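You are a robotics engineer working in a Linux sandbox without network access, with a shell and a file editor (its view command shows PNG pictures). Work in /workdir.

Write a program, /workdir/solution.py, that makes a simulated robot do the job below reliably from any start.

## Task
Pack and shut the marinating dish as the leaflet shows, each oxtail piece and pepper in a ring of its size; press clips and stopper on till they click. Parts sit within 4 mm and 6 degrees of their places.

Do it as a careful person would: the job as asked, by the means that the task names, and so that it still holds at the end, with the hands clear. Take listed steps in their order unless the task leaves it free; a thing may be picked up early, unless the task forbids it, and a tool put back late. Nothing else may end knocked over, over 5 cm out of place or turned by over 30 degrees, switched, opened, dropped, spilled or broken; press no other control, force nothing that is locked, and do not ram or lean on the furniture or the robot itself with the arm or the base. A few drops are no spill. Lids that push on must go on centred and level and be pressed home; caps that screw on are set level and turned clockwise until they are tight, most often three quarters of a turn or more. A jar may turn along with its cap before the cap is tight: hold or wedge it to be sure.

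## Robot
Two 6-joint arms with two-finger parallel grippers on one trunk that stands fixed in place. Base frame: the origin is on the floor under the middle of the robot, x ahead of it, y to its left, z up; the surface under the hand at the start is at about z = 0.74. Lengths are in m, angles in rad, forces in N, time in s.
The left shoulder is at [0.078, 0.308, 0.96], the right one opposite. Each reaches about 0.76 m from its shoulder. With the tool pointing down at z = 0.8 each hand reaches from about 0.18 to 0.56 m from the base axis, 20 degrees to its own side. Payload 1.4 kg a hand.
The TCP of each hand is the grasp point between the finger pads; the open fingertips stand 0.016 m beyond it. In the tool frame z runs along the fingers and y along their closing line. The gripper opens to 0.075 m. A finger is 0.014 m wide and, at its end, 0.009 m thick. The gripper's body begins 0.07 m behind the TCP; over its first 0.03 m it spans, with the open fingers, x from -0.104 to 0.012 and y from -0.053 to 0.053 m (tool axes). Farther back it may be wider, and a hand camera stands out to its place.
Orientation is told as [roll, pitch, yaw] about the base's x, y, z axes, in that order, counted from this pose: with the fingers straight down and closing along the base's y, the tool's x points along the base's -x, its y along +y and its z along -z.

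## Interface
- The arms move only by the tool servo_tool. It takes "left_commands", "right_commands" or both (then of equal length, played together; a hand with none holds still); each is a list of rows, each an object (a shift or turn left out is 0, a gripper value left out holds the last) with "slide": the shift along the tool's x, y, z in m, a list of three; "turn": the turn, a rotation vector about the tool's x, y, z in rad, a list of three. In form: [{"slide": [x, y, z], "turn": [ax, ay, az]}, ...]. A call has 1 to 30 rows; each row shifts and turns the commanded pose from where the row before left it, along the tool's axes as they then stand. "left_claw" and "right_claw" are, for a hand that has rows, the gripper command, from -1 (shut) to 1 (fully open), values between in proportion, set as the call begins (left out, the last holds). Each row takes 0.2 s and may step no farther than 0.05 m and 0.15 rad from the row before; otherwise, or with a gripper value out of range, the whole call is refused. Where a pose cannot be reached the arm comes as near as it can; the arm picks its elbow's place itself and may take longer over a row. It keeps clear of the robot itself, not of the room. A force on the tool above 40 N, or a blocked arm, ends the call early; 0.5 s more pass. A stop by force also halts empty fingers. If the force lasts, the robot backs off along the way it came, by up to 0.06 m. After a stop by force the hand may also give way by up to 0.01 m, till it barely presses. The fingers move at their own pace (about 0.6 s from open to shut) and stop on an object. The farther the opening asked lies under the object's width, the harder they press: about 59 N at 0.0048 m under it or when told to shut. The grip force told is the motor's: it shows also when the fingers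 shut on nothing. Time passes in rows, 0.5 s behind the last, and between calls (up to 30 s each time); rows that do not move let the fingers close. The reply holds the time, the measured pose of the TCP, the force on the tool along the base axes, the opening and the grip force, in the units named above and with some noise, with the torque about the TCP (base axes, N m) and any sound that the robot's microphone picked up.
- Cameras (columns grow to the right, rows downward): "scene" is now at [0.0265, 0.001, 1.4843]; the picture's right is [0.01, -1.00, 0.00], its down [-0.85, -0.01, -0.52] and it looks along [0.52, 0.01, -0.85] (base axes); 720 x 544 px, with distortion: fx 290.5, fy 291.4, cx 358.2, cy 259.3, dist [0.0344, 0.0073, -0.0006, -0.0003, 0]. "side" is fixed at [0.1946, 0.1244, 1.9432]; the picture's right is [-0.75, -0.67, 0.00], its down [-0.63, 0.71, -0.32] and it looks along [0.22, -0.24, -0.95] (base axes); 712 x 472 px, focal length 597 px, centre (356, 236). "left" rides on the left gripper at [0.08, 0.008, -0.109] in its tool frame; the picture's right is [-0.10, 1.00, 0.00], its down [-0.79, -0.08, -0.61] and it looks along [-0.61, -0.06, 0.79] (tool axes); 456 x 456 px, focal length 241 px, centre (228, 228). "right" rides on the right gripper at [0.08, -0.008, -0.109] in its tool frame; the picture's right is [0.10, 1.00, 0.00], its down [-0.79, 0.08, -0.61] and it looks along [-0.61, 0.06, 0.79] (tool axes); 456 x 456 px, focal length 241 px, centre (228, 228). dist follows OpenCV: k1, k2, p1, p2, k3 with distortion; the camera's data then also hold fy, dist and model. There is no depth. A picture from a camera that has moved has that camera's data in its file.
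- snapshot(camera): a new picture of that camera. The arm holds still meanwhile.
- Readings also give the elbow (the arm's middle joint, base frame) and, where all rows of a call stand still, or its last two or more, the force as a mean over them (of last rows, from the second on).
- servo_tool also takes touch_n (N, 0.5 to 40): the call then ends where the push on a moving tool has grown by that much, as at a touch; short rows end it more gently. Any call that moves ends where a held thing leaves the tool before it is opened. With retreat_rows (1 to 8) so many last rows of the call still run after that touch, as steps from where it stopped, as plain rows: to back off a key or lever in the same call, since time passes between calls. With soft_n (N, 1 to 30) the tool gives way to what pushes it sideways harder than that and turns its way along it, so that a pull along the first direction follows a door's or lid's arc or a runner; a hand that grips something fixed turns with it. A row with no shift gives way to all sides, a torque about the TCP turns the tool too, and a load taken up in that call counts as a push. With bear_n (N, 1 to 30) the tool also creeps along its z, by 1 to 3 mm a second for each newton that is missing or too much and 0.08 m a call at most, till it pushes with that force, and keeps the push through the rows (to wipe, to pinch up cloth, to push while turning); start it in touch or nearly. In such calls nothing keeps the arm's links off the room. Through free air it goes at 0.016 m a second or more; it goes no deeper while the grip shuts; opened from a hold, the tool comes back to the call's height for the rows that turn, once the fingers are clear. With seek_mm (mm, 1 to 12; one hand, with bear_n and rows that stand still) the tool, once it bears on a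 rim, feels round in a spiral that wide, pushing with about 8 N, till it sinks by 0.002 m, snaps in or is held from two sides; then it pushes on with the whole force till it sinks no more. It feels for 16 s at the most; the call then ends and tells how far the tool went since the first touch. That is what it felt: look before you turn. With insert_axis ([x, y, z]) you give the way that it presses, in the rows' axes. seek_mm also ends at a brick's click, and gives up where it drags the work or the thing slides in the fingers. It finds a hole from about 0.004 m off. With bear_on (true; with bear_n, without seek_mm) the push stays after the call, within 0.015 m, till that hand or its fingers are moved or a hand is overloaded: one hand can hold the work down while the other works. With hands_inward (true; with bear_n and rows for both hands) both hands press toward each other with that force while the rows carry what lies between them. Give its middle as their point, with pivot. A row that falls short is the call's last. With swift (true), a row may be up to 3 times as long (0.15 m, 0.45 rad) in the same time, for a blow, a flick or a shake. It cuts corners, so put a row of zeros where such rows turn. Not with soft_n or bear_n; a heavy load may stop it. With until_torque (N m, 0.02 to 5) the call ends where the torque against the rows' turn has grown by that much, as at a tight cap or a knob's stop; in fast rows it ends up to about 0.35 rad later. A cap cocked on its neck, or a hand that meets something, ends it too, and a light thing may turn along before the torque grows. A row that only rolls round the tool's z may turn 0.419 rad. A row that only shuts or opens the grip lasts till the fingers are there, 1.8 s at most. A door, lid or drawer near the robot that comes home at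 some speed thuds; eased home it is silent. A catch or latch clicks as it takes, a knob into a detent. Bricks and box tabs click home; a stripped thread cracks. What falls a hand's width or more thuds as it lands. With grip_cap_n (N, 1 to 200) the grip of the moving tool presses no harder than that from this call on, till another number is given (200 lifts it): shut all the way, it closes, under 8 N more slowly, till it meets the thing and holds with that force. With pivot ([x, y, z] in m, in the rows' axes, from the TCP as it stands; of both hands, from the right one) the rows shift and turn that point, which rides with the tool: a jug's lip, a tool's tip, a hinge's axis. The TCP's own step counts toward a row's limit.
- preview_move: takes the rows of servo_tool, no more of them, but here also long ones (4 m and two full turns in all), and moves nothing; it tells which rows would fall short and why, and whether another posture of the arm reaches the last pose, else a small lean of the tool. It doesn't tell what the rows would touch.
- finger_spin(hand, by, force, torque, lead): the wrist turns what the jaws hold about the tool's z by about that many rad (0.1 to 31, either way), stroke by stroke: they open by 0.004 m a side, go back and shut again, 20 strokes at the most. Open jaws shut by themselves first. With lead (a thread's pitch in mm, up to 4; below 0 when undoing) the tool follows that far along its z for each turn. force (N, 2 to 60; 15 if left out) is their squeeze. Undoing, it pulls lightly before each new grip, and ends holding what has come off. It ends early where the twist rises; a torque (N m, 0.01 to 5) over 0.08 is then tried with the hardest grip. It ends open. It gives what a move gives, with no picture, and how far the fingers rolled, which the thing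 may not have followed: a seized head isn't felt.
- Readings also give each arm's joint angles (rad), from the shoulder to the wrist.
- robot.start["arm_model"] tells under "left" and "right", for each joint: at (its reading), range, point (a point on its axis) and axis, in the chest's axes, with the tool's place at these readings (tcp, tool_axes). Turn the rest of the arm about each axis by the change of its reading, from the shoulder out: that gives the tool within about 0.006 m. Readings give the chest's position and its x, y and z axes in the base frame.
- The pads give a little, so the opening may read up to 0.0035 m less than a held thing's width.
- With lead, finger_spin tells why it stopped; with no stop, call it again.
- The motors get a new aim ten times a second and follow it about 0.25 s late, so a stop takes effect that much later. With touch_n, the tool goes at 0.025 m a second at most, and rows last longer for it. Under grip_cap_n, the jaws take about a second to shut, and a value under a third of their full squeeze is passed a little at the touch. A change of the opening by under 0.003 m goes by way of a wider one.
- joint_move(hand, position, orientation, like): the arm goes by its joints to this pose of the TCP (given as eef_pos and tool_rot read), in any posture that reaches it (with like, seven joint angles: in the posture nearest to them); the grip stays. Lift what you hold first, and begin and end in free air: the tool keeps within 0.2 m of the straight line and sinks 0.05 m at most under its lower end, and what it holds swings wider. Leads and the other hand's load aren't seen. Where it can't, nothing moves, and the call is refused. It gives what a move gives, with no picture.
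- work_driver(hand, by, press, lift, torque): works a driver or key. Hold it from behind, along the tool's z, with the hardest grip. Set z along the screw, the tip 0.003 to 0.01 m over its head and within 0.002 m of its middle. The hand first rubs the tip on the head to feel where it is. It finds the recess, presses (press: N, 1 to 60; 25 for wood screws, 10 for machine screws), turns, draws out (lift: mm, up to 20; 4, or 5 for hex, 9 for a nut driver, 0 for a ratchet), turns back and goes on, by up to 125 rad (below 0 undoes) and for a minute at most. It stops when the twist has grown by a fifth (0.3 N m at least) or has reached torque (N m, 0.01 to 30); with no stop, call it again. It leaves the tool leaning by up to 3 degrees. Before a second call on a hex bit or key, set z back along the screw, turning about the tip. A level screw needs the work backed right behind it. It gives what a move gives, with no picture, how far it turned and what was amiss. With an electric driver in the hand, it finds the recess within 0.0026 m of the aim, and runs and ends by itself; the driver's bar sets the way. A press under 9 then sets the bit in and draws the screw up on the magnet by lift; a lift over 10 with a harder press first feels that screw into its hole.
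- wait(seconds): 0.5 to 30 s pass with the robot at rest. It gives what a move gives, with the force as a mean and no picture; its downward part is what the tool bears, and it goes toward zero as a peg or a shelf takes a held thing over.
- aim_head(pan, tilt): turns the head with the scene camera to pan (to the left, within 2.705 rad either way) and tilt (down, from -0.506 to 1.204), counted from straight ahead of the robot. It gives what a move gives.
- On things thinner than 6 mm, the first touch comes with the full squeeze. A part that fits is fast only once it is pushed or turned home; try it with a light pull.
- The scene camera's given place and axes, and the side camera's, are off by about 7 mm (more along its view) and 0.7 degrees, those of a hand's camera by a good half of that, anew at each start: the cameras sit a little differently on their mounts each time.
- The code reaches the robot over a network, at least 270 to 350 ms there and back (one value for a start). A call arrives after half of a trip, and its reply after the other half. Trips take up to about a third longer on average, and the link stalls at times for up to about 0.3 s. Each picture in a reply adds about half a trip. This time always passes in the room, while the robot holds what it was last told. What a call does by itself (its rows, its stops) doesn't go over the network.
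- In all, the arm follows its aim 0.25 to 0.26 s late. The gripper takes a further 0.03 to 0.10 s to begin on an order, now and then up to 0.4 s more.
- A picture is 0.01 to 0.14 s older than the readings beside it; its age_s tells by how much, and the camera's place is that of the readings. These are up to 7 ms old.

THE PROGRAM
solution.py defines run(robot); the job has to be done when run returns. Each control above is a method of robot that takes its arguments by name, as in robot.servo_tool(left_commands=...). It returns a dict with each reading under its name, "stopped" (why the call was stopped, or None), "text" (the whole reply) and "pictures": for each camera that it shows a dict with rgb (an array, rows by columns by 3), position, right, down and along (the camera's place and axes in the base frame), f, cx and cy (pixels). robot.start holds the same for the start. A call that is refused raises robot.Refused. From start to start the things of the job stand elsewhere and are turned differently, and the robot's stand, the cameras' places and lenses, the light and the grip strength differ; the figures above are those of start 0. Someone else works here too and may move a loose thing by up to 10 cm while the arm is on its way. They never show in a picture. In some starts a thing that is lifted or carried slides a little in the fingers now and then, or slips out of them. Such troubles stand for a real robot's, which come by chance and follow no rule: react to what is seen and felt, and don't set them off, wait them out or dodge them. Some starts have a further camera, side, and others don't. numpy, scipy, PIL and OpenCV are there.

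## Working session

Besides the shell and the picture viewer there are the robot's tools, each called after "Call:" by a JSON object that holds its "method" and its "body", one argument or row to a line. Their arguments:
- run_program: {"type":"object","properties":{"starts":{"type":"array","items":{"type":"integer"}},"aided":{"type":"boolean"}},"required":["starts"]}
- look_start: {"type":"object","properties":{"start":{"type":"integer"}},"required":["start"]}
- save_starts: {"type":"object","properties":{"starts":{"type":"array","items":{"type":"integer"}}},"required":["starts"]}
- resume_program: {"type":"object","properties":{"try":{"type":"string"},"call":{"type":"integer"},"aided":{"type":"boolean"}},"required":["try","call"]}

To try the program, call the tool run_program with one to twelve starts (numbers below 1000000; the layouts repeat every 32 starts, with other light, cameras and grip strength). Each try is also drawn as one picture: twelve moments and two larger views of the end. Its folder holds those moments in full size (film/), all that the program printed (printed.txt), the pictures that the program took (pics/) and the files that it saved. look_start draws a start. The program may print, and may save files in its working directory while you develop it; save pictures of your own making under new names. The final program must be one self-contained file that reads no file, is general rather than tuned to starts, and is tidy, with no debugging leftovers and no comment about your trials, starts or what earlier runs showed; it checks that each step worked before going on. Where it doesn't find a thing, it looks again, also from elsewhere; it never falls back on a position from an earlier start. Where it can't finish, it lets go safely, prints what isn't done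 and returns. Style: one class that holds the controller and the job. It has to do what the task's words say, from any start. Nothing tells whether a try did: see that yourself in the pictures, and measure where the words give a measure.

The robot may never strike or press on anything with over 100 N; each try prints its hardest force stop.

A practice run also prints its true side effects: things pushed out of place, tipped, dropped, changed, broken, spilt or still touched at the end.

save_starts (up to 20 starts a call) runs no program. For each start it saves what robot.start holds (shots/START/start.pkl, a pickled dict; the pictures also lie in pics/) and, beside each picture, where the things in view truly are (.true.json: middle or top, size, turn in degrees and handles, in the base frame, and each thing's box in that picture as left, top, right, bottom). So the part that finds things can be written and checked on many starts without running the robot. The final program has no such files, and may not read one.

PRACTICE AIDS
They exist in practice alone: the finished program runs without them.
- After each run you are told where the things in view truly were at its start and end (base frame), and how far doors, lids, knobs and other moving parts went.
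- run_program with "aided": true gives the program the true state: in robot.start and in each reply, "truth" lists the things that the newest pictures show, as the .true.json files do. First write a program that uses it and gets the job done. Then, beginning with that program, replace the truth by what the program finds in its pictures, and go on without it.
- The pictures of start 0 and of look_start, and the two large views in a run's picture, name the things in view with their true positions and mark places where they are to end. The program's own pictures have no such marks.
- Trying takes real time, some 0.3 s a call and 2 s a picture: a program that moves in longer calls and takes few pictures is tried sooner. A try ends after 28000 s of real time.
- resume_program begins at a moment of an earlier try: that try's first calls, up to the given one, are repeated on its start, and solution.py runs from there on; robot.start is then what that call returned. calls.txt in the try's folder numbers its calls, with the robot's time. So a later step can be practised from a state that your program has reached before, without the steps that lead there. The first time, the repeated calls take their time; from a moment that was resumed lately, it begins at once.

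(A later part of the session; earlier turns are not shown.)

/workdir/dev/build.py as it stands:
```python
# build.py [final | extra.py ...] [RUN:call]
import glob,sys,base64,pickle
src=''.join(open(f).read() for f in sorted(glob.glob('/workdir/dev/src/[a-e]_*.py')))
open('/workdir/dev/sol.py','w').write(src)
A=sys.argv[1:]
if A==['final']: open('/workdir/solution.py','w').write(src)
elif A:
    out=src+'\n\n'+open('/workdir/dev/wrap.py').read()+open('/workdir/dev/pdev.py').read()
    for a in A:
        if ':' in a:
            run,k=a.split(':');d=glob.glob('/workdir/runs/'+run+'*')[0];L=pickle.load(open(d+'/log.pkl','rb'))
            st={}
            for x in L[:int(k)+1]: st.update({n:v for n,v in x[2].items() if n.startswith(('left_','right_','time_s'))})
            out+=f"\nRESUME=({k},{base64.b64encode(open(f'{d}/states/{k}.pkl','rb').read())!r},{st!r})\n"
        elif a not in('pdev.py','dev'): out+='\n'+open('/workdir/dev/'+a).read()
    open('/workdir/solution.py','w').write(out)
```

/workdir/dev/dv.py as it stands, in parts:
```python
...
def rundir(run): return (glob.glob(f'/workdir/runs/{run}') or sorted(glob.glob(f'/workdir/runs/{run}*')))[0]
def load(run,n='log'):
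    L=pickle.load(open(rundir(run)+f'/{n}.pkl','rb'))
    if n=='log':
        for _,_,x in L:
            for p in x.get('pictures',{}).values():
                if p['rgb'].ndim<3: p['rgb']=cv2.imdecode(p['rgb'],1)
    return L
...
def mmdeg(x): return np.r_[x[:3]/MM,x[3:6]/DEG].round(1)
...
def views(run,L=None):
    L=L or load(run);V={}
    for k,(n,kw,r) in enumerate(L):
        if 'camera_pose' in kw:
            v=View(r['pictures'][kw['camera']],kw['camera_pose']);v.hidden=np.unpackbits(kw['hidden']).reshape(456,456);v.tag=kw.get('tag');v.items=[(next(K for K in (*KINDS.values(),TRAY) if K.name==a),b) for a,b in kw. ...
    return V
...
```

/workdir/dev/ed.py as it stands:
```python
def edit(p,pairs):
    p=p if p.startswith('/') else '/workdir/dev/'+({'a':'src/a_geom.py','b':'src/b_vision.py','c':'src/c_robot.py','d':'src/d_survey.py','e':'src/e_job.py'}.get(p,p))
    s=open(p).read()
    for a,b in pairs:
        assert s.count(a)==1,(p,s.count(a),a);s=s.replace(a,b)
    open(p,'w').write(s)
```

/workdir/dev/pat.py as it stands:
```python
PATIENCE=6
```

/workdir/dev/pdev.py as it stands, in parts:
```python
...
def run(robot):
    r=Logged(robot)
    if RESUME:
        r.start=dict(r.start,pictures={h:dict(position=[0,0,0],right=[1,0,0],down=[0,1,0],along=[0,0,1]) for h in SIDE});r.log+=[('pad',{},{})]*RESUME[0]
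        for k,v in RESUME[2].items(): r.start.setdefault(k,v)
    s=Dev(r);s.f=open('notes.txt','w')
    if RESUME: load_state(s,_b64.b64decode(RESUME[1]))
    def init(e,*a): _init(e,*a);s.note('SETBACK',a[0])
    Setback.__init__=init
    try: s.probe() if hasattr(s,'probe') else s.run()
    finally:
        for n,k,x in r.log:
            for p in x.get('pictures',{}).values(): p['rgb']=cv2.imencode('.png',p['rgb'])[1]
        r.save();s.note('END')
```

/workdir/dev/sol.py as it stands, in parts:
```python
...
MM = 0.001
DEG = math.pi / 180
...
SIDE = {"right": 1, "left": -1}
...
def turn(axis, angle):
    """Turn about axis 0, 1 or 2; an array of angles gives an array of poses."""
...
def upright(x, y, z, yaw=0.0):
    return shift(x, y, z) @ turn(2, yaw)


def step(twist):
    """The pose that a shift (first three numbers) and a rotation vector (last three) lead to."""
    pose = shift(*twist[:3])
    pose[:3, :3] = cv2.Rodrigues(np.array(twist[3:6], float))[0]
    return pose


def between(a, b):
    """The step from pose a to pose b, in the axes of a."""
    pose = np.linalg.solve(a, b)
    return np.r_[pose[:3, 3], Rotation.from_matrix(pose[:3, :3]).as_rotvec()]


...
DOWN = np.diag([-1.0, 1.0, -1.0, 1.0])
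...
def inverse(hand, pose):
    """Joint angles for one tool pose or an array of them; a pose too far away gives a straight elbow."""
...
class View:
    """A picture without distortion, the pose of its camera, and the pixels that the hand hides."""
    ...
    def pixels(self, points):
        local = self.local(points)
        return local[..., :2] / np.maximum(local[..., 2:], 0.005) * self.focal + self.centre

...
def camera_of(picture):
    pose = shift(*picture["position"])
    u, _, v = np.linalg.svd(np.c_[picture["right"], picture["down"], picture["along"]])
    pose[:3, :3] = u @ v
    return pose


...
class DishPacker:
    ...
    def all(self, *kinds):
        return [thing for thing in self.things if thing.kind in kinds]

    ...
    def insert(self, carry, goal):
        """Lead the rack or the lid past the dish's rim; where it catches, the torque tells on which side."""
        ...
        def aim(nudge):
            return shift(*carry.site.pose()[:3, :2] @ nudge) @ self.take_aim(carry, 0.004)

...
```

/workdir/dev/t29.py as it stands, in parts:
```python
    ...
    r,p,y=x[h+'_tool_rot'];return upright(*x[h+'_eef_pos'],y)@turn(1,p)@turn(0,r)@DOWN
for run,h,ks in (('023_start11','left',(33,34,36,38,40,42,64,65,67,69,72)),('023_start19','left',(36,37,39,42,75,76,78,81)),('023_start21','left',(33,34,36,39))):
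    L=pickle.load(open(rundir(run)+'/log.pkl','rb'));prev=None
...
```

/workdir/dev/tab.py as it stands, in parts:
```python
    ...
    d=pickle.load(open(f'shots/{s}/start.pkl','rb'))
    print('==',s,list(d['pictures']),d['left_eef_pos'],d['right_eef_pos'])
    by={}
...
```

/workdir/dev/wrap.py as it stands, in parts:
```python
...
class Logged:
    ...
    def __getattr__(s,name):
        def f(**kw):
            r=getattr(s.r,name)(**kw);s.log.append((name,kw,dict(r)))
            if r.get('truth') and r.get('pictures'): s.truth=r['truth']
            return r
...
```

View /workdir/dev/img/m.png

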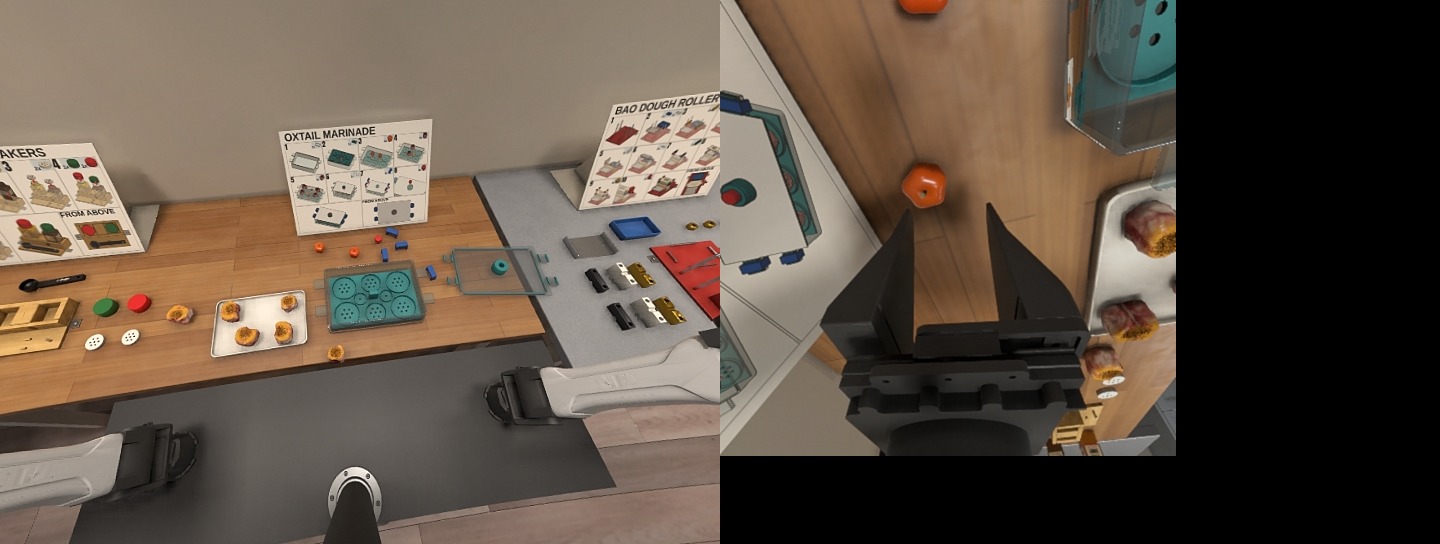

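```bash
cd /workdir/dev; python - <<'E'
from dv import *
L=load('023_start11')
p=L[94][2]['pictures']['left'];C=camera_of(p)
P=np.array([(0.539,0.034,0.757),(0.507,-0.069,0.757),(0.364,0.126,0.762),(0.361,0.277,0.762),(0.373,0.405,0.758)]);U=np.array([(204,186),(203,-12),(433,228),(410,320),(382,361.)])
def r(x):
    v=View(p,C@step(x));return np.r_[(v.pixels(P)-U).ravel()/2,x/[.03,.03,.03,.1,.1,.1]]
x=least_squares(r,np.zeros(6)).x;print(r(x)[:10]*2,mmdeg(x),((C@step(x))[:3,3]-C[:3,3])/MM, C[:3,:3]@x[3:]/DEG)
V=L[94][1]['camera_pose'];print('model',mmdeg(between(C,V)),(V[:3,3]-C[:3,3])/MM,C[:3,:3]@between(C,V)[3:]/DEG)
mount=np.linalg.solve(upright(*L[0][2]['left_eef_pos'],L[0][2]['left_tool_rot'][2])@turn(1,L[0][2]['left_tool_rot'][1])@turn(0,L[0][2]['left_tool_rot'][0])@DOWN,camera_of(L[0][2]['pictures']['left']))
print(inverse('left',C@np.linalg.inv(mount)),(C@np.linalg.inv(mount))[:3,3])
for k in (93,95,96): print(L[k][2]['text'][-420:].replace('\n',' | '))
E
grep calibrated /workdir/runs/023_start11/notes.txt
```

```text
[ 3.208 -0.41  -1.577 -0.186  0.411  0.404 -2.863 -0.109  1.41   0.757] [  8.6 -12.2   8.2  -1.7   3.8   3.8] [ -8.595  -2.855 -14.406] [ 3.04   4.687 -0.654]
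model [-13.5   9.5  11.7  -1.2   2.8   1. ] [17.071 10.516 -2.871] [1.815 2.429 0.924]
[-0.433  1.223  0.532  1.312  0.015 -1.836] [0.54  0.029 0.826]
_contact_force: [-0.3, 1.1, -1.4] | right_torque: [0.0, -0.02, 0.0] | right_finger_gap: 0.0748 | right_finger_force: 0.0 | right_joint angles: [-1.676, 0.307, 0.0, 1.581, 1.304, 1.576, 0.0] | right_elbow: [0.0503, -0.3995, 1.2104] | left joints allow a turn about the tool's z of: [0.0, -0.175] | chest position: [-0.0001, 0.0001, 0.9599] | chest axes: [[1.0, 0.0, 0.0], [0.0, 1.0, 0.0], [0.0, 0.0, 1.0]] | head pan, tilt: [-0.122, 0.998]
t_mean force: [0.42, 1.05, -0.3] | right_torque: [0.0, 0.02, -0.02] | right_finger_gap: 0.0748 | right_finger_force: 0.1 | right_joint angles: [-1.676, 0.307, 0.0, 1.581, 1.304, 1.576, 0.0] | right_elbow: [0.0503, -0.3995, 1.2104] | left joints allow a turn about the tool's z of: [0.0, -0.175] | chest position: [-0.0001, 0.0001, 0.9599] | chest axes: [[1.0, 0.0, 0.0], [0.0, 1.0, 0.0], [0.0, 0.0, 1.0]] | head pan, tilt: [-0.122, 0.998]
contact_force: [-0.2, 0.3, 0.5] | right_torque: [-0.01, -0.03, 0.0] | right_finger_gap: 0.0748 | right_finger_force: 0.2 | right_joint angles: [-1.676, 0.307, 0.0, 1.581, 1.304, 1.576, 0.0] | right_elbow: [0.0503, -0.3995, 1.2104] | left joints allow a turn about the tool's z of: [0.0, -0.175] | chest position: [-0.0001, 0.0001, 0.9599] | chest axes: [[1.0, 0.0, 0.0], [0.0, 1.0, 0.0], [0.0, 0.0, 1.0]] | head pan, tilt: [-0.122, 0.998]
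20 57s calibrated left [0.6 -0.1 0.2 3.0 -0.4 -0.2] [19.9 7.6 -2.3 0.2 -0.0 0.0] [-0.2 -3.2 -5.7 -0.0 -0.1 -0.1]
92 244s calibrated right [0.5 0.0 0.4 -3.2 -0.3 -0.5] [4.4 5.8 5.9 -0.6 -0.0 0.0] [0.7 -0.9 -4.6 0.2 0.5 0.1]
```

```bash
cd /workdir/dev; python - <<'E'
from ed import edit
edit('wrap.py',[("s.log.append((name,kw,dict(r)))","s.log.append((name,kw,dict(r,pictures={n:dict(p,rgb=cv2.imencode('.png',p['rgb'])[1]) for n,p in r.get('pictures',{}).items()})))")])
edit('pdev.py',[("""        for n,k,x in r.log:
            for p in x.get('pictures',{}).values(): p['rgb']=cv2.imencode('.png',p['rgb'])[1]
""","""        r.log[0]=('start',{},dict(r.log[0][2],pictures={n:dict(p,rgb=cv2.imencode('.jpg',p['rgb'])[1]) for n,p in r.log[0][2]['pictures'].items() if 'rgb' in p}))
""")])
edit('wrap.py',[("cv2.imencode('.png',p['rgb'])[1]","cv2.imencode('.jpg',p['rgb'],[cv2.IMWRITE_JPEG_QUALITY,97,cv2.IMWRITE_JPEG_SAMPLING_FACTOR,cv2.IMWRITE_JPEG_SAMPLING_FACTOR_444])[1]")])
E
python -c "import cv2;print(cv2.IMWRITE_JPEG_SAMPLING_FACTOR_444)"; python build.py pat.py; python -c "import sys;sys.path.insert(0,'/workdir');import solution"
```

```text
1118481
```

Call:
{"method": "run_program", "body": {
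  "starts": [9,20,19,5],
  "aided": true
}}

```text
start 9: the program ran to its end; ended at 1292 s after 597 calls; force stops 0; side effects: none; picture: runs/024_start9/film.png
truly, at the start (base frame, m): marinating dish middle [0.375, -0.069, 0.77], turned -94.0 degrees; marinating rack middle [0.556, 0.326, 0.761], turned -75.0 degrees; large curried oxtail piece middle [0.337, 0.309, 0.761], turned -100.0 degrees; large curried oxtail piece middle [0.381, 0.237, 0.761], turned -3.0 degrees; large curried oxtail piece middle [0.314, 0.162, 0.761], turned 64.0 degrees; large curried oxtail piece middle [0.375, 0.432, 0.757], turned -126.0 degrees; small curried oxtail piece middle [0.269, 0.44, 0.757], turned -162.0 degrees; small curried oxtail piece middle [0.381, 0.162, 0.761], turned -3.0 degrees; scotch bonnet pepper middle [0.596, -0.048, 0.756], turned -72.0 degrees; scotch bonnet pepper middle [0.573, 0.135, 0.756], turned -151.0 degrees; marinating lid middle [0.453, -0.333, 0.757], turned 1.0 degrees; lid clip middle [0.507, -0.059, 0.751], turned 47.0 degrees; lid clip middle [0.494, 0.139, 0.751], turned 21.0 degrees; lid clip middle [0.517, -0.184, 0.751], turned -171.0 degrees; lid clip middle [0.563, -0.132, 0.751], turned -131.0 degrees; vent stopper middle [0.587, -0.189, 0.752], turned -149.0 degrees
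truly, at the end (base frame, m): marinating dish middle [0.375, -0.068, 0.77], turned -94.0 degrees; marinating rack middle [0.373, -0.066, 0.767], turned -94.0 degrees; large curried oxtail piece middle [0.331, -0.141, 0.77], turned -33.0 degrees; large curried oxtail piece middle [0.417, 0.007, 0.77], turned 138.0 degrees; large curried oxtail piece middle [0.407, -0.145, 0.77], turned 100.0 degrees; large curried oxtail piece middle [0.34, 0.01, 0.77], turned -107.0 degrees; small curried oxtail piece middle [0.329, -0.064, 0.77], turned 74.0 degrees; small curried oxtail piece middle [0.416, -0.069, 0.77], turned 28.0 degrees; scotch bonnet pepper middle [0.372, -0.101, 0.769], turned 110.0 degrees; scotch bonnet pepper middle [0.378, -0.03, 0.769], turned 6.0 degrees; marinating lid middle [0.375, -0.068, 0.81], turned -94.0 degrees; lid clip middle [0.404, -0.21, 0.799], turned -94.0 degrees; lid clip middle [0.422, 0.068, 0.799], turned -93.0 degrees; lid clip middle [0.328, -0.205, 0.799], turned 86.0 degrees; lid clip middle [0.346, 0.073, 0.799], turned -94.0 degrees; vent stopper middle [0.375, -0.068, 0.828], turned 43.0 degrees
Setback: the right hand met something on its way down
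The dish is packed and shut.

start 20: the program ran to its end; ended at 1432 s after 650 calls; force stops 0; side effects: none; picture: runs/024_start20/film.png
truly, at the start (base frame, m): marinating dish middle [0.366, -0.103, 0.77], turned -94.0 degrees; marinating rack middle [0.583, 0.25, 0.761], turned -95.0 degrees; large curried oxtail piece middle [0.354, 0.275, 0.761], turned -70.0 degrees; large curried oxtail piece middle [0.354, 0.2, 0.761], turned -3.0 degrees; large curried oxtail piece middle [0.286, 0.125, 0.761], turned 64.0 degrees; large curried oxtail piece middle [0.268, 0.408, 0.757], turned 136.0 degrees; small curried oxtail piece middle [0.448, 0.301, 0.757], turned -106.0 degrees; small curried oxtail piece middle [0.354, 0.124, 0.761], turned -3.0 degrees; scotch bonnet pepper middle [0.508, -0.186, 0.756], turned -3.0 degrees; scotch bonnet pepper middle [0.55, 0.012, 0.756], turned 109.0 degrees; marinating lid middle [0.388, -0.389, 0.757], turned -1.0 degrees; lid clip middle [0.508, -0.086, 0.751], turned -86.0 degrees; lid clip middle [0.494, 0.011, 0.751], turned -16.0 degrees; lid clip middle [0.232, -0.036, 0.751], turned -151.0 degrees; lid clip middle [0.497, -0.256, 0.751], turned -53.0 degrees; vent stopper middle [0.552, -0.127, 0.752], turned 101.0 degrees
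truly, at the end (base frame, m): marinating dish middle [0.366, -0.103, 0.77], turned -94.0 degrees; marinating rack middle [0.365, -0.102, 0.767], turned -94.0 degrees; large curried oxtail piece middle [0.407, -0.029, 0.77], turned 109.0 degrees; large curried oxtail piece middle [0.331, -0.023, 0.77], turned 38.0 degrees; large curried oxtail piece middle [0.398, -0.182, 0.77], turned -69.0 degrees; large curried oxtail piece middle [0.323, -0.176, 0.77], turned 138.0 degrees; small curried oxtail piece middle [0.32, -0.101, 0.77], turned -113.0 degrees; small curried oxtail piece middle [0.408, -0.105, 0.77], turned -66.0 degrees; scotch bonnet pepper middle [0.363, -0.139, 0.769], turned 30.0 degrees; scotch bonnet pepper middle [0.37, -0.067, 0.769], turned -51.0 degrees; marinating lid middle [0.366, -0.102, 0.81], turned -94.0 degrees; lid clip middle [0.337, 0.039, 0.799], turned -94.0 degrees; lid clip middle [0.413, 0.034, 0.799], turned 86.0 degrees; lid clip middle [0.395, -0.244, 0.799], turned -93.0 degrees; lid clip middle [0.319, -0.239, 0.799], turned -94.0 degrees; vent stopper middle [0.366, -0.102, 0.828], turned -53.0 degrees
Setback: the lid is not where it was put
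Setback: the stopper does not click
The dish is packed and shut.

start 19: the program ran to its end; ended at 1448 s after 664 calls; force stops 0; side effects: none; picture: runs/024_start19/film.png
truly, at the start (base frame, m): marinating dish middle [0.313, -0.17, 0.77], turned -92.0 degrees; marinating rack middle [0.596, 0.209, 0.761], turned -168.0 degrees; large curried oxtail piece middle [0.274, 0.334, 0.757], turned 116.0 degrees; large curried oxtail piece middle [0.389, 0.211, 0.761], turned -176.0 degrees; large curried oxtail piece middle [0.276, 0.069, 0.761], turned 51.0 degrees; large curried oxtail piece middle [0.309, 0.216, 0.761], turned 118.0 degrees; small curried oxtail piece middle [0.289, 0.144, 0.761], turned -83.0 degrees; small curried oxtail piece middle [0.342, 0.053, 0.761], turned -16.0 degrees; scotch bonnet pepper middle [0.433, -0.064, 0.756], turned 179.0 degrees; scotch bonnet pepper middle [0.477, -0.003, 0.756], turned -41.0 degrees; marinating lid middle [0.436, -0.478, 0.757], turned -2.0 degrees; lid clip middle [0.491, -0.072, 0.751], turned -147.0 degrees; lid clip middle [0.505, -0.173, 0.751], turned 62.0 degrees; lid clip middle [0.473, -0.255, 0.751], turned -20.0 degrees; lid clip middle [0.516, -0.292, 0.751], turned -170.0 degrees; vent stopper middle [0.549, -0.024, 0.752], turned 151.0 degrees
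truly, at the end (base frame, m): marinating dish middle [0.313, -0.17, 0.77], turned -92.0 degrees; marinating rack middle [0.312, -0.171, 0.767], turned -91.0 degrees; large curried oxtail piece middle [0.351, -0.096, 0.77], turned -67.0 degrees; large curried oxtail piece middle [0.278, -0.095, 0.77], turned -135.0 degrees; large curried oxtail piece middle [0.274, -0.246, 0.77], turned 125.0 degrees; large curried oxtail piece middle [0.35, -0.245, 0.77], turned 68.0 degrees; small curried oxtail piece middle [0.274, -0.171, 0.772], turned -72.0 degrees; small curried oxtail piece middle [0.356, -0.172, 0.77], turned -57.0 degrees; scotch bonnet pepper middle [0.312, -0.134, 0.769], turned -73.0 degrees; scotch bonnet pepper middle [0.31, -0.207, 0.769], turned -103.0 degrees; marinating lid middle [0.313, -0.17, 0.81], turned 88.0 degrees; lid clip middle [0.347, -0.31, 0.799], turned 89.0 degrees; lid clip middle [0.271, -0.308, 0.799], turned -92.0 degrees; lid clip middle [0.279, -0.03, 0.799], turned 88.0 degrees; lid clip middle [0.355, -0.032, 0.799], turned -91.0 degrees; vent stopper middle [0.313, -0.17, 0.828], turned -59.0 degrees
Setback: the rack does not go in
Setback: the right hand met something on its way down
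Setback: the stopper is not where it was seen
The dish is packed and shut.

start 5: the program ran to its end; ended at 834 s after 343 calls; force stops 0; side effects: none; picture: runs/024_start5/film.png
truly, at the start (base frame, m): marinating dish middle [0.355, -0.1, 0.77], turned -90.0 degrees; marinating rack middle [0.503, 0.197, 0.761], turned -93.0 degrees; large curried oxtail piece middle [0.354, 0.275, 0.761], turned -70.0 degrees; large curried oxtail piece middle [0.276, 0.175, 0.761], turned -38.0 degrees; large curried oxtail piece middle [0.383, 0.366, 0.757], turned 171.0 degrees; large curried oxtail piece middle [0.286, 0.275, 0.761], turned 131.0 degrees; small curried oxtail piece middle [0.494, -0.081, 0.757], turned 49.0 degrees; small curried oxtail piece middle [0.354, 0.124, 0.761], turned -3.0 degrees; scotch bonnet pepper middle [0.505, 0.041, 0.756], turned -99.0 degrees; scotch bonnet pepper middle [0.228, -0.044, 0.756], turned -82.0 degrees; marinating lid middle [0.384, -0.44, 0.757], turned 35.0 degrees; lid clip middle [0.229, -0.192, 0.751], turned 42.0 degrees; lid clip middle [0.492, -0.239, 0.751], turned 48.0 degrees; lid clip middle [0.507, -0.163, 0.751], turned -37.0 degrees; lid clip middle [0.486, -0.006, 0.751], turned 92.0 degrees; vent stopper middle [0.567, -0.075, 0.752], turned -46.0 degrees
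truly, at the end (base frame, m): marinating dish middle [0.356, -0.1, 0.77], turned -90.0 degrees; marinating rack middle [0.358, -0.101, 0.767], turned -90.0 degrees; large curried oxtail piece middle [0.354, 0.275, 0.761], turned -70.0 degrees; large curried oxtail piece middle [0.276, 0.175, 0.761], turned -38.0 degrees; large curried oxtail piece middle [0.383, 0.366, 0.757], turned 171.0 degrees; large curried oxtail piece middle [0.286, 0.275, 0.761], turned 131.0 degrees; small curried oxtail piece middle [0.401, -0.1, 0.77], turned 30.0 degrees; small curried oxtail piece middle [0.308, -0.095, 0.775], turned 85.0 degrees; scotch bonnet pepper middle [0.359, -0.065, 0.769], turned -133.0 degrees; scotch bonnet pepper middle [0.358, -0.135, 0.769], turned -92.0 degrees; marinating lid middle [0.384, -0.44, 0.757], turned 35.0 degrees; lid clip middle [0.229, -0.192, 0.751], turned 42.0 degrees; lid clip middle [0.492, -0.239, 0.751], turned 48.0 degrees; lid clip middle [0.507, -0.163, 0.751], turned -37.0 degrees; lid clip middle [0.486, -0.006, 0.751], turned 92.0 degrees; vent stopper middle [0.567, -0.075, 0.752], turned -46.0 degrees
Setback: the rack was moved while the left hand looked at it
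Setback: the fingers have not got the rack
Setback: the small oxtail is not where it was put
Setback: the small oxtail is not where it was seen
Setback: the small oxtail is not where it was seen
Setback: the small oxtail is not where it was seen
Setback: the small oxtail is not where it was seen
Setback: the small oxtail is not where it was seen
Not done: 1 x small oxtail, 4 x large oxtail, 1 x lid, 4 x clip, 1 x stopper
```

```bash
cd /workdir/runs; ls 024_start5; du -sh 024_start5; cat 024_start5/printed.txt | head -3; for r in 9 20 19 5; do echo == $r; grep -h "SETBACK\|!!\|CORRECT\|CONFIRM" 024_start$r/notes.txt | cut -c1-130; done
```

```text
calls.txt
film
film.png
log.pkl
notes.txt
pics
printed.txt
solution.py
states
48M	024_start5
Setback: the rack was moved while the left hand looked at it
Setback: the fingers have not got the rack
Setback: the small oxtail is not where it was put
== 9
51 124s  CORRECT rack TRUE[-1.9 -1.1 0.0 1.0] tilt 0 EST[-1.9 -0.4 0.0]
64 152s  CONFIRM rack True TRUE[0.0 -0.0 0.0 1.0] tilt 0 EST[-0.2 -0.1 0.0]
109 262s  CONFIRM pepper True TRUE[2.0 0.1 0.0 9.2] tilt 0 EST[1.2 0.3 0.0]
128 311s  CONFIRM pepper False 
169 388s  CORRECT pepper TRUE[-2.0 0.7 0.0 -67.8] tilt 0 EST[-2.1 1.3 0.0]
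185 418s  CONFIRM pepper True TRUE[1.6 0.9 0.0 -65.8] tilt 0 EST[0.6 1.4 0.0]
213 472s  CONFIRM small oxtail True TRUE[0.5 0.7 0.0 -1.1] tilt 0 EST[1.3 0.7 0.0]
233 516s  CONFIRM small oxtail True TRUE[-0.2 1.3 0.0 -4.1] tilt 0 EST[-0.1 1.3 0.0]
260 571s  CONFIRM large oxtail True TRUE[-1.1 -2.3 0.0 -4.6] tilt 0 EST[0.7 0.1 0.0]
275 614s   !!   right hand out of reach, approached as far as the arm can: row 6 (row 6: joint 6 at its end (1 is at the shoulder)
275 614s SETBACK the right hand met something on its way down
306 688s  CONFIRM large oxtail True TRUE[-1.7 0.6 0.0 8.1] tilt 0 EST[0.7 -1.0 0.0]
327 736s  CORRECT large oxtail TRUE[3.3 -1.5 0.0 8.4] tilt 0 EST[2.3 -2.7 0.0]
347 772s  CORRECT large oxtail TRUE[2.2 4.8 0.0 7.4] tilt 0 EST[0.8 4.1 0.0]
367 808s  CORRECT large oxtail TRUE[1.6 4.1 0.0 6.4] tilt 0 EST[1.3 2.6 0.0]
387 844s  CONFIRM large oxtail True TRUE[-0.3 0.4 0.0 6.4] tilt 0 EST[-1.4 -1.1 0.0]
410 890s  CORRECT large oxtail TRUE[3.3 0.7 0.0 6.4] tilt 0 EST[2.5 1.5 0.0]
422 912s  CONFIRM large oxtail True TRUE[0.5 -2.7 0.0 6.4] tilt 0 EST[-1.0 -1.2 0.0]
457 991s  CONFIRM lid True TRUE[1.1 -0.9 1.0 0.0] tilt 0 EST[0.5 -0.5 0.0]
479 1042s   !! snap 
483 1048s  CONFIRM clip True TRUE[-0.4 2.8 8.0 0.0] tilt 0 EST[0.0 0.0 0.0]
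499 1082s   !! snap 
502 1088s  CONFIRM clip True TRUE[0.7 1.9 10.0 0.0] tilt 0 EST[-0.0 -0.0 0.0]
534 1152s   !! snap 
538 1158s  CONFIRM clip True TRUE[0.5 2.5 9.0 0.0] tilt 0 EST[0.0 0.0 0.0]
571 1229s   !! snap 
575 1236s  CONFIRM clip True TRUE[-1.5 -1.6 12.0 1.0] tilt 1 EST[0.0 0.0 0.0]
593 1281s   !! snap 
596 1286s  CONFIRM stopper True TRUE[-0.1 1.0 8.5 47.0] tilt 1 EST[0.0 -0.0 0.0]
== 20
51 125s  CONFIRM rack True TRUE[0.1 -1.0 0.0 0.0] tilt 0 EST[-0.1 -1.1 0.0]
86 215s  CONFIRM pepper True TRUE[-0.9 0.3 0.0 18.9] tilt 0 EST[-0.0 0.0 0.0]
102 259s  CONFIRM pepper False 
120 299s  CORRECT pepper TRUE[1.9 1.3 0.0 -75.1] tilt 0 EST[1.7 1.6 0.0]
140 336s  CONFIRM pepper True TRUE[2.4 -2.3 0.0 -77.1] tilt 0 EST[1.7 -1.1 0.0]
160 379s  CORRECT small oxtail TRUE[1.3 0.5 0.0 0.1] tilt 0 EST[1.7 0.9 0.0]
181 421s  CONFIRM small oxtail True TRUE[-1.0 -1.6 0.0 0.1] tilt 0 EST[0.2 -1.4 0.0]
205 478s  CONFIRM small oxtail True TRUE[-1.3 0.5 0.0 -0.6] tilt 0 EST[-0.6 1.1 0.0]
225 527s  CONFIRM large oxtail True TRUE[1.6 -0.3 0.0 4.7] tilt 0 EST[1.0 0.3 0.0]
248 578s  CONFIRM large oxtail True TRUE[-0.6 0.2 0.0 7.4] tilt 0 EST[0.7 0.4 0.0]
270 631s  CONFIRM large oxtail True TRUE[-0.4 -0.6 0.0 8.6] tilt 0 EST[-0.2 -1.1 0.0]
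312 714s  CORRECT large oxtail TRUE[2.1 -2.1 0.0 7.1] tilt 0 EST[2.3 -1.7 0.0]
332 751s  CORRECT large oxtail TRUE[-1.0 2.6 0.0 7.1] tilt 0 EST[-1.3 2.5 0.0]
344 774s  CONFIRM large oxtail True TRUE[0.3 -0.7 0.0 7.1] tilt 0 EST[0.3 -0.8 0.0]
370 841s  CONFIRM lid False TRUE[1.1 -0.9 1.0 0.0] tilt 0 EST[1.4 3.3 0.0]
390 885s SETBACK the lid is not where it was put
390 885s  CONFIRM lid False TRUE[19.0 0.3 1.0 0.0] tilt 2 EST[18.4 -2.4 0.0]
418 950s  CONFIRM lid True TRUE[-0.1 1.0 1.0 0.0] tilt 0 EST[0.0 -0.5 0.0]
444 1007s   !! snap 
448 1014s  CONFIRM clip True TRUE[1.4 3.6 7.0 -1.0] tilt 1 EST[-0.0 -0.0 0.0]
463 1044s   !! snap 
466 1049s  CONFIRM clip True TRUE[0.8 -0.1 8.0 0.0] tilt 0 EST[-0.0 0.0 0.0]
487 1092s   !! snap 
490 1097s  CONFIRM clip True TRUE[-0.7 0.4 8.0 0.0] tilt 1 EST[-0.0 0.0 0.0]
508 1146s  CONFIRM clip False 
525 1181s   !! snap 
529 1188s  CONFIRM clip True TRUE[-1.7 -1.9 11.0 1.0] tilt 1 EST[-0.0 -0.0 0.0]
545 1222s   !! snap 
546 1224s   !! pop 
548 1228s  CONFIRM stopper False TRUE[0.0 0.0 7.5 -63.0] tilt 0 EST[0.0 0.0 0.0]
621 1367s SETBACK the stopper does not click
645 1419s   !! snap 
649 1426s  CONFIRM stopper True TRUE[0.2 1.0 9.5 -64.0] tilt 1 EST[0.0 0.0 0.0]
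== 19
52 144s SETBACK the rack does not go in
94 251s  CONFIRM rack True TRUE[-0.1 2.0 0.0 0.0] tilt 0 EST[-0.8 0.9 0.0]
131 344s  CONFIRM pepper True TRUE[0.9 0.9 0.0 -41.9] tilt 0 EST[0.7 1.0 0.0]
149 383s  CORRECT pepper TRUE[-1.6 -2.0 0.0 47.1] tilt 0 EST[-1.7 -1.5 0.0]
169 418s  CONFIRM pepper True TRUE[-1.6 -0.0 0.0 46.1] tilt 0 EST[-0.9 -0.2 0.0]
188 458s  CONFIRM small oxtail True TRUE[-1.1 1.2 0.0 -2.4] tilt 0 EST[-1.2 1.0 0.0]
209 506s  CONFIRM small oxtail True TRUE[0.5 -0.1 0.0 -2.2] tilt 0 EST[1.4 0.7 0.0]
229 554s  CONFIRM large oxtail True TRUE[1.5 1.4 0.0 6.9] tilt 0 EST[1.7 -0.6 0.0]
257 613s  CORRECT large oxtail TRUE[-2.1 3.5 0.0 -1.7] tilt 0 EST[-3.0 3.2 0.0]
277 650s  CORRECT large oxtail TRUE[2.5 1.5 0.0 -0.7] tilt 0 EST[3.2 -1.1 0.0]
293 679s  CORRECT large oxtail TRUE[-0.5 4.2 0.0 0.3] tilt 0 EST[0.2 2.7 0.0]
313 716s  CONFIRM large oxtail False TRUE[-3.3 4.1 0.0 0.3] tilt 0 EST[-2.9 3.0 0.0]
351 790s  CONFIRM large oxtail True TRUE[0.1 0.0 0.0 -23.2] tilt 0 EST[-1.7 1.2 0.0]
355 802s   !!   right hand out of reach, approached as far as the arm can: row 2 (row 2: the arm would meet the robot's body; shor
355 802s SETBACK the right hand met something on its way down
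379 856s  CORRECT large oxtail TRUE[-2.4 -2.9 0.0 3.8] tilt 0 EST[-1.1 -1.9 0.0]
399 892s  CORRECT large oxtail TRUE[-4.6 1.5 0.0 8.8] tilt 0 EST[-3.6 1.4 0.0]
415 920s  CONFIRM large oxtail True TRUE[-2.0 0.2 0.0 8.8] tilt 0 EST[-0.8 0.9 0.0]
438 976s  CORRECT large oxtail TRUE[8.0 2.5 -1.0 9.6] tilt 8 EST[7.1 3.6 0.0]
459 1017s  CONFIRM large oxtail True TRUE[0.0 -3.6 0.0 9.6] tilt 0 EST[1.0 -1.8 0.0]
486 1068s  CORRECT small oxtail TRUE[5.7 -0.1 -5.0 1.9] tilt 14 EST[2.3 1.0 0.0]
506 1104s  CONFIRM small oxtail True TRUE[6.0 -2.3 -5.0 0.9] tilt 14 EST[2.2 -1.2 0.0]
530 1157s  CONFIRM lid True TRUE[1.0 1.0 1.0 0.0] tilt 0 EST[0.1 0.4 0.0]
568 1238s   !! snap 
572 1244s  CONFIRM clip True TRUE[-0.0 -2.3 8.0 0.0] tilt 1 EST[0.0 -0.0 0.0]
588 1278s   !! snap 
591 1283s  CONFIRM clip True TRUE[0.8 1.8 9.0 1.0] tilt 1 EST[0.0 0.0 0.0]
607 1316s   !! snap 
611 1322s  CONFIRM clip True TRUE[0.9 -0.9 9.0 1.0] tilt 0 EST[-0.0 -0.0 0.0]
629 1358s   !! snap 
633 1364s  CONFIRM clip True TRUE[0.8 2.1 9.0 0.0] tilt 0 EST[0.0 0.0 0.0]
639 1385s SETBACK the stopper is not where it was seen
660 1438s   !! snap 
663 1443s  CONFIRM stopper True TRUE[-0.5 0.8 9.5 -27.0] tilt 1 EST[-0.0 0.0 0.0]
== 5
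24 72s SETBACK the rack was moved while the left hand looked at it
75 196s  CORRECT rack TRUE[-2.0 -2.0 0.0 0.0] tilt 0 EST[-2.4 -1.9 0.0]
96 239s  CONFIRM rack True TRUE[2.0 -0.0 0.0 0.0] tilt 0 EST[2.2 0.6 0.0]
132 330s  CORRECT pepper TRUE[-0.0 -1.3 0.0 78.0] tilt 0 EST[0.4 -2.3 0.0]
152 366s  CORRECT pepper TRUE[2.1 1.1 0.0 78.0] tilt 0 EST[2.7 -0.4 0.0]
172 403s  CONFIRM pepper True TRUE[-1.0 0.4 0.0 78.0] tilt 0 EST[-0.3 -0.7 0.0]
184 438s   !!   left hand out of reach, approached as far as the arm can: row 1 (row 1: the arm can't take that pose from this pos
187 446s  CORRECT rack TRUE[3.0 -1.0 0.0 0.0] tilt 0 EST[2.5 -1.3 0.0]
192 461s SETBACK the fingers have not got the rack
192 461s  CONFIRM rack False TRUE[3.0 -1.0 0.0 0.0] tilt 0 EST[2.5 -1.3 0.0]
212 506s  CONFIRM rack True TRUE[0.0 -0.0 0.0 0.0] tilt 0 EST[-0.4 -0.4 0.0]
235 558s  CONFIRM pepper True TRUE[1.1 -0.3 0.0 -61.9] tilt 0 EST[1.2 -0.1 0.0]
255 598s  CONFIRM small oxtail True TRUE[1.2 1.4 0.0 -14.5] tilt 0 EST[1.3 0.8 0.0]
289 670s SETBACK the small oxtail is not where it was put
289 670s  CONFIRM small oxtail False TRUE[8.1 1.1 -10.0 47.1] tilt 80 EST[0.3 0.8 0.0]
299 696s SETBACK the small oxtail is not where it was seen
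308 725s SETBACK the small oxtail is not where it was seen
320 760s SETBACK the small oxtail is not where it was seen
330 791s SETBACK the small oxtail is not where it was seen
341 824s SETBACK the small oxtail is not where it was seen
```

```bash
cd /workdir/runs; awk '$1>=307 && $1<=387' 024_start9/notes.txt | cut -c1-190 | sed 's/  */ /g'
```

```text
309 699s locate large oxtail sup 0.77 c0.79 seen 0.99 h0 moved [0.0 1.8 -0.1 0.0 0.0 0.8] err[-0.5 -7.1 -0.1 -3.0]
309 699s locate tray sup 1.00 c1.00 seen 0.62 h0 moved [0.7 1.1 -1.7 0.2 0.0 0.2] 
312 706s lower [36.0 13.0 0.0] at [-0.1 0.1 -1.7] F[0.4 -0.7 0.6] M[0.0 0.2] lag[1.4 1.3 -1.3]
314 709s hold sup 0.74 c0.73 seen 0.59 h0 gap 38.5 moved [-1.0 -0.1 0.0 0.0 -0.0 -4.3] err[0.1 -7.7 -0.1 -7.3]
314 709s take True gap 38.5
318 721s hold sup 0.69 c0.71 seen 0.60 h0 gap 38.5 moved [0.1 0.8 -0.1 0.0 0.0 0.4] err[-0.8 -8.8 2.8 -7.0]
318 721s locate rack sup 0.83 c0.73 seen 0.45 h3 moved [2.4 -0.4 -2.3 1.0 -0.8 -0.1] err[-1.6 -9.9 -2.3 0.3]
318 721s aim: tool off [7.4 -3.2 -68.3 -0.0 0.1 0.0] world [-2.2 1.3 68.7] TRUE[2.7 -3.6 64.0 8.4] tilt 1 EST[0.7 -2.3 66.7]
320 726s lower [52.0 17.0] at [-0.9 -0.8 16.9] F[0.4 -0.8 -0.2] M[0.5 0.4] lag[2.6 -0.1 -1.8]
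321 726s hold sup 0.83 c0.63 seen 0.61 h0 gap 38.5 moved [-0.3 -0.6 0.0 0.0 0.0 9.9] err[-2.2 -9.2 3.0 2.5]
321 726s locate rack sup 0.79 c0.73 seen 0.37 h1 moved [-0.8 2.5 -1.6 1.3 -0.3 -0.4] err[-4.2 -10.6 -1.6 -0.1]
321 726s aim: tool off [3.2 -0.4 -16.8 0.1 0.1 -0.0] world [0.9 0.7 17.1] TRUE[1.9 -1.6 12.0 8.4] tilt 1 EST[-1.3 0.2 14.9]
322 729s lower [11.0] at [2.0 0.8 11.6] F[0.2 -1.3 0.4] M[0.1 0.2] lag[1.2 -0.1 -2.5]
323 731s lower [-3.0] at [-0.5 0.0 3.9] F[-0.5 0.0 2.9] M[-0.7 0.5] lag[0.8 -1.2 -9.4]
327 736s locate rack sup 0.80 c0.68 seen 0.50 h5 moved [0.5 0.1 -2.7 1.2 -1.3 -0.4] err[-4.3 -10.1 -2.7 -0.5]
327 736s locate large oxtail sup 0.79 c0.66 seen 0.99 h0 moved [1.7 -3.1 0.0 0.0 -0.0 0.2] err[-3.6 -9.0 -1.6 2.6]
327 736s sits large oxtail False [1.7 -3.1 0.0 0.0 -0.0 0.2]
327 736s CORRECT large oxtail TRUE[3.3 -1.5 0.0 8.4] tilt 0 EST[2.3 -2.7 0.0]
331 745s lower [36.0 13.0 0.0] at [0.9 -0.3 -0.6] F[0.2 0.7 1.6] M[0.2 0.2] lag[0.9 0.1 -2.4]
334 751s lower [11.0] at [-1.7 -1.4 12.3] F[-1.0 0.3 -0.9] M[0.0 0.0] lag[4.3 -1.4 5.8]
335 753s lower [-3.0] at [1.8 -2.5 4.4] F[-0.3 0.0 -0.2] M[-0.1 -0.2] lag[2.6 0.9 -1.6]
338 758s lower [11.0] at [3.4 -2.1 18.4] F[2.9 -2.4 0.2] M[0.3 -0.2] lag[1.8 0.7 0.2]
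339 760s lower [-3.0] at [0.3 -0.9 0.1] F[0.7 -0.5 1.1] M[-0.4 0.8] lag[0.5 0.3 -3.0]
342 764s lower [11.0] at [-0.4 -1.8 14.7] F[-2.2 2.7 -0.8] M[-0.2 0.1] lag[3.8 -0.8 4.4]
343 766s lower [-3.0] at [0.1 -3.4 3.2] F[-0.9 0.0 -0.9] M[0.1 0.1] lag[3.0 1.4 -1.8]
347 772s locate rack sup 0.79 c0.61 seen 0.50 h5 moved [-0.5 0.6 -2.2 1.0 -0.5 -0.0] err[-4.9 -10.5 -2.2 -0.5]
347 772s locate large oxtail sup 0.77 c0.68 seen 0.99 h0 moved [1.6 3.8 0.1 0.0 -0.0 1.0] err[-3.7 -9.4 -2.2 4.6]
347 772s sits large oxtail False [1.6 3.8 0.1 0.0 -0.0 1.0]
347 772s CORRECT large oxtail TRUE[2.2 4.8 0.0 7.4] tilt 0 EST[0.8 4.1 0.0]
351 781s lower [36.0 13.0 0.0] at [0.1 0.3 -0.4] F[0.1 0.3 -0.2] M[0.6 0.3] lag[0.7 0.5 -3.4]
354 787s lower [11.0] at [-0.1 -2.4 14.5] F[1.1 -1.5 -0.8] M[0.1 0.4] lag[4.2 -1.2 5.8]
355 789s lower [-3.0] at [0.4 -3.2 5.4] F[0.3 -0.4 0.7] M[-0.2 0.3] lag[3.3 1.1 -2.7]
358 794s lower [11.0] at [1.4 -3.4 18.4] F[-0.3 0.3 0.9] M[-0.4 0.0] lag[3.7 0.8 -0.3]
359 796s lower [-3.0] at [-0.0 -0.5 -0.2] F[-0.6 1.0 0.7] M[-0.3 0.4] lag[3.7 1.3 -3.2]
362 800s lower [11.0] at [1.8 0.0 15.0] F[0.2 0.5 -1.9] M[-0.3 0.1] lag[3.2 -2.5 5.2]
363 803s lower [-3.0] at [1.2 -2.2 3.7] F[-0.5 0.8 -0.5] M[0.2 0.0] lag[1.9 -0.9 -1.5]
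367 808s locate rack sup 0.80 c0.66 seen 0.51 h5 moved [1.2 -2.3 -2.3 1.0 -1.1 0.3] err[-2.5 -9.5 -2.3 -0.1]
367 808s locate large oxtail sup 0.67 c0.70 seen 0.99 h0 moved [1.8 2.3 0.0 0.0 0.0 -8.2] err[-3.0 -8.5 -1.5 -2.6]
367 808s sits large oxtail False [1.8 2.3 0.0 0.0 0.0 -8.2]
367 808s CORRECT large oxtail TRUE[1.6 4.1 0.0 6.4] tilt 0 EST[1.3 2.6 0.0]
371 817s lower [36.0 13.0 0.0] at [-1.0 1.0 -2.7] F[-0.7 0.8 0.0] M[-0.2 -0.1] lag[1.5 0.7 -2.5]
374 823s lower [11.0] at [0.4 -1.4 13.7] F[1.4 -0.6 -2.5] M[0.0 -0.1] lag[4.0 -1.6 6.2]
375 825s lower [-3.0] at [1.0 -1.7 3.4] F[-1.0 0.8 -1.1] M[0.1 0.0] lag[3.2 -0.1 -0.2]
378 830s lower [11.0] at [1.8 -1.4 17.2] F[-1.5 2.2 -0.7] M[-0.6 -0.4] lag[2.1 -1.1 2.1]
379 832s lower [-3.0] at [-0.5 -1.3 1.0] F[0.3 -0.2 0.8] M[0.2 0.6] lag[2.3 -0.3 -1.9]
382 836s lower [11.0] at [-0.7 -4.3 17.7] F[-2.0 3.4 -0.7] M[-0.8 -0.3] lag[3.1 0.5 0.5]
383 839s lower [-3.0] at [-0.5 -0.6 0.6] F[-0.4 0.0 0.0] M[-0.6 0.1] lag[3.6 1.0 -3.1]
387 844s locate rack sup 0.79 c0.69 seen 0.51 h5 moved [-0.7 0.4 -1.7 0.9 -1.2 -0.2] err[-2.9 -10.2 -1.7 -0.3]
387 844s locate large oxtail sup 0.79 c0.72 seen 0.99 h0 moved [-1.4 -1.0 -0.1 0.0 -0.0 -1.1] err[-2.7 -8.7 -0.8 -3.7]
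387 844s sits large oxtail True [-1.4 -1.0 -0.1 0.0 -0.0 -1.1]
387 844s CONFIRM large oxtail True TRUE[-0.3 0.4 0.0 6.4] tilt 0 EST[-1.4 -1.1 0.0]
387 844s PLAN large oxtail [374.6 427.9 740.0] left seat [338.1 2.6 753.0] cost 2.7 w48 face 345 tilt -8 spin 255 cpu 0.2
```

```bash
cd /workdir/dev; cat > fr.py <<'E'
from dv import *
def rd(r,h):
    a,b,c=r[h+'_tool_rot'];return upright(*r[h+'_eef_pos'],c)@turn(1,b)@turn(0,a)@DOWN
def moves(run):
    L=pickle.load(open(rundir(run)+'/log.pkl','rb'));aim={h:rd(L[0][2],h) for h in SIDE};last=dict(aim);out=[];bad={h:False for h in SIDE}
    for k,(n,a,r) in enumerate(L):
        if n!='servo_tool': continue
        for h in SIDE:
            if h+'_commands' in a:
                A=[aim[h]]
                for row in a[h+'_commands']: A.append(A[-1]@step(np.r_[row.get('slide',[0,0,0]),row.get('turn',[0,0,0])]))
                aim[h]=A[-1];cut=r['stopped'] or 'out of reach' in r['text'] or 'would meet' in r['text']
                if cut: aim[h]=rd(r,h);bad[h]=True
                if not bad[h]: out.append(dict(k=k,h=h,A=inverse(h,np.array(A)),q0=inverse(h,last[h]),q=inverse(h,rd(r,h)),gap=r[h+'_finger_gap'],ff=r[h+'_finger_force'],F=r[h+'_contact_force'],T=rd(r,h),t=r['time_s'],raw=r[h+'_joint angles']))
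            last[h]=rd(r,h)
    return out
if __name__=='__main__':
  for run in sys.argv[1:]:
    M=moves(run)
    for h in SIDE:
        m=[x for x in M if x['h']==h and len(x['A'])<31 and x['T'][2,3]>0.8];print(run,h,len(m))
        for j in range(6):
            s=''
            for sg in (1,-1):
                a=np.array([(x['A'][-1,j]-x['q'][j])*1000 for x in m if sg*(x['q'][j]-x['q0'][j])>.004 and (sg*np.diff(x['A'][:,j])[-6:]>-1e-5).all()])
                if len(a): s+=f'  {"+-"[sg<0]} n{len(a):3d} med {np.median(a):6.1f} sd {a.std():5.1f}'
            print('  j',j+1,s)
E
python fr.py 024_start9 024_start20
```

```text
024_start9 right 13
  j 1   + n  5 med    3.0 sd   2.0  - n  5 med   -2.4 sd   1.8
  j 2   + n  4 med    1.2 sd   4.2  - n  4 med   -6.4 sd   3.1
  j 3   + n  4 med    4.6 sd  11.5  - n  6 med   -2.4 sd   6.3
  j 4   + n  3 med    3.3 sd   5.7  - n  7 med   -4.9 sd   6.2
  j 5   + n  4 med    2.9 sd   2.1  - n  6 med   -0.4 sd   2.8
  j 6   + n  5 med    3.8 sd   3.0  - n  5 med   -2.0 sd   1.1
024_start9 left 168
  j 1   + n 25 med    2.7 sd   2.4  - n 34 med   -1.7 sd   2.7
  j 2   + n 55 med    9.9 sd   6.9  - n 64 med   -6.8 sd   5.7
  j 3   + n 76 med   -3.8 sd   9.5  - n 67 med  -12.3 sd  11.7
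  j 4   + n 61 med   10.2 sd   8.0  - n 74 med    0.2 sd   7.5
  j 5   + n 22 med    1.0 sd   4.0  - n 17 med   -4.9 sd   4.0
  j 6   + n 26 med    4.2 sd   3.7  - n 30 med   -2.4 sd   3.4
024_start20 right 251
  j 1   + n 45 med    1.9 sd   2.3  - n 32 med   -3.4 sd   4.0
  j 2   + n 95 med    6.5 sd   8.4  - n 72 med   -8.0 sd   7.5
  j 3   + n111 med    5.3 sd   8.4  - n 57 med   -4.1 sd   7.6
  j 4   + n 55 med    9.0 sd   6.3  - n112 med   -2.4 sd   8.8
  j 5   + n 31 med    3.2 sd  10.7  - n 26 med   -2.9 sd  12.8
  j 6   + n 44 med    6.1 sd   3.1  - n 40 med    1.9 sd   3.9
024_start20 left 96
  j 1   + n 15 med    3.1 sd   1.9  - n 16 med   -1.1 sd   2.4
  j 2   + n 32 med    3.9 sd   6.4  - n 35 med   -9.0 sd   8.6
  j 3   + n 38 med    8.3 sd  12.2  - n 40 med    5.9 sd  16.0
  j 4   + n 39 med   -2.9 sd  10.2  - n 37 med  -14.0 sd  12.2
  j 5   + n 11 med    5.0 sd   3.1  - n 12 med   -2.8 sd   4.6
  j 6   + n 15 med    5.1 sd   2.5  - n 18 med   -1.3 sd   3.4
```

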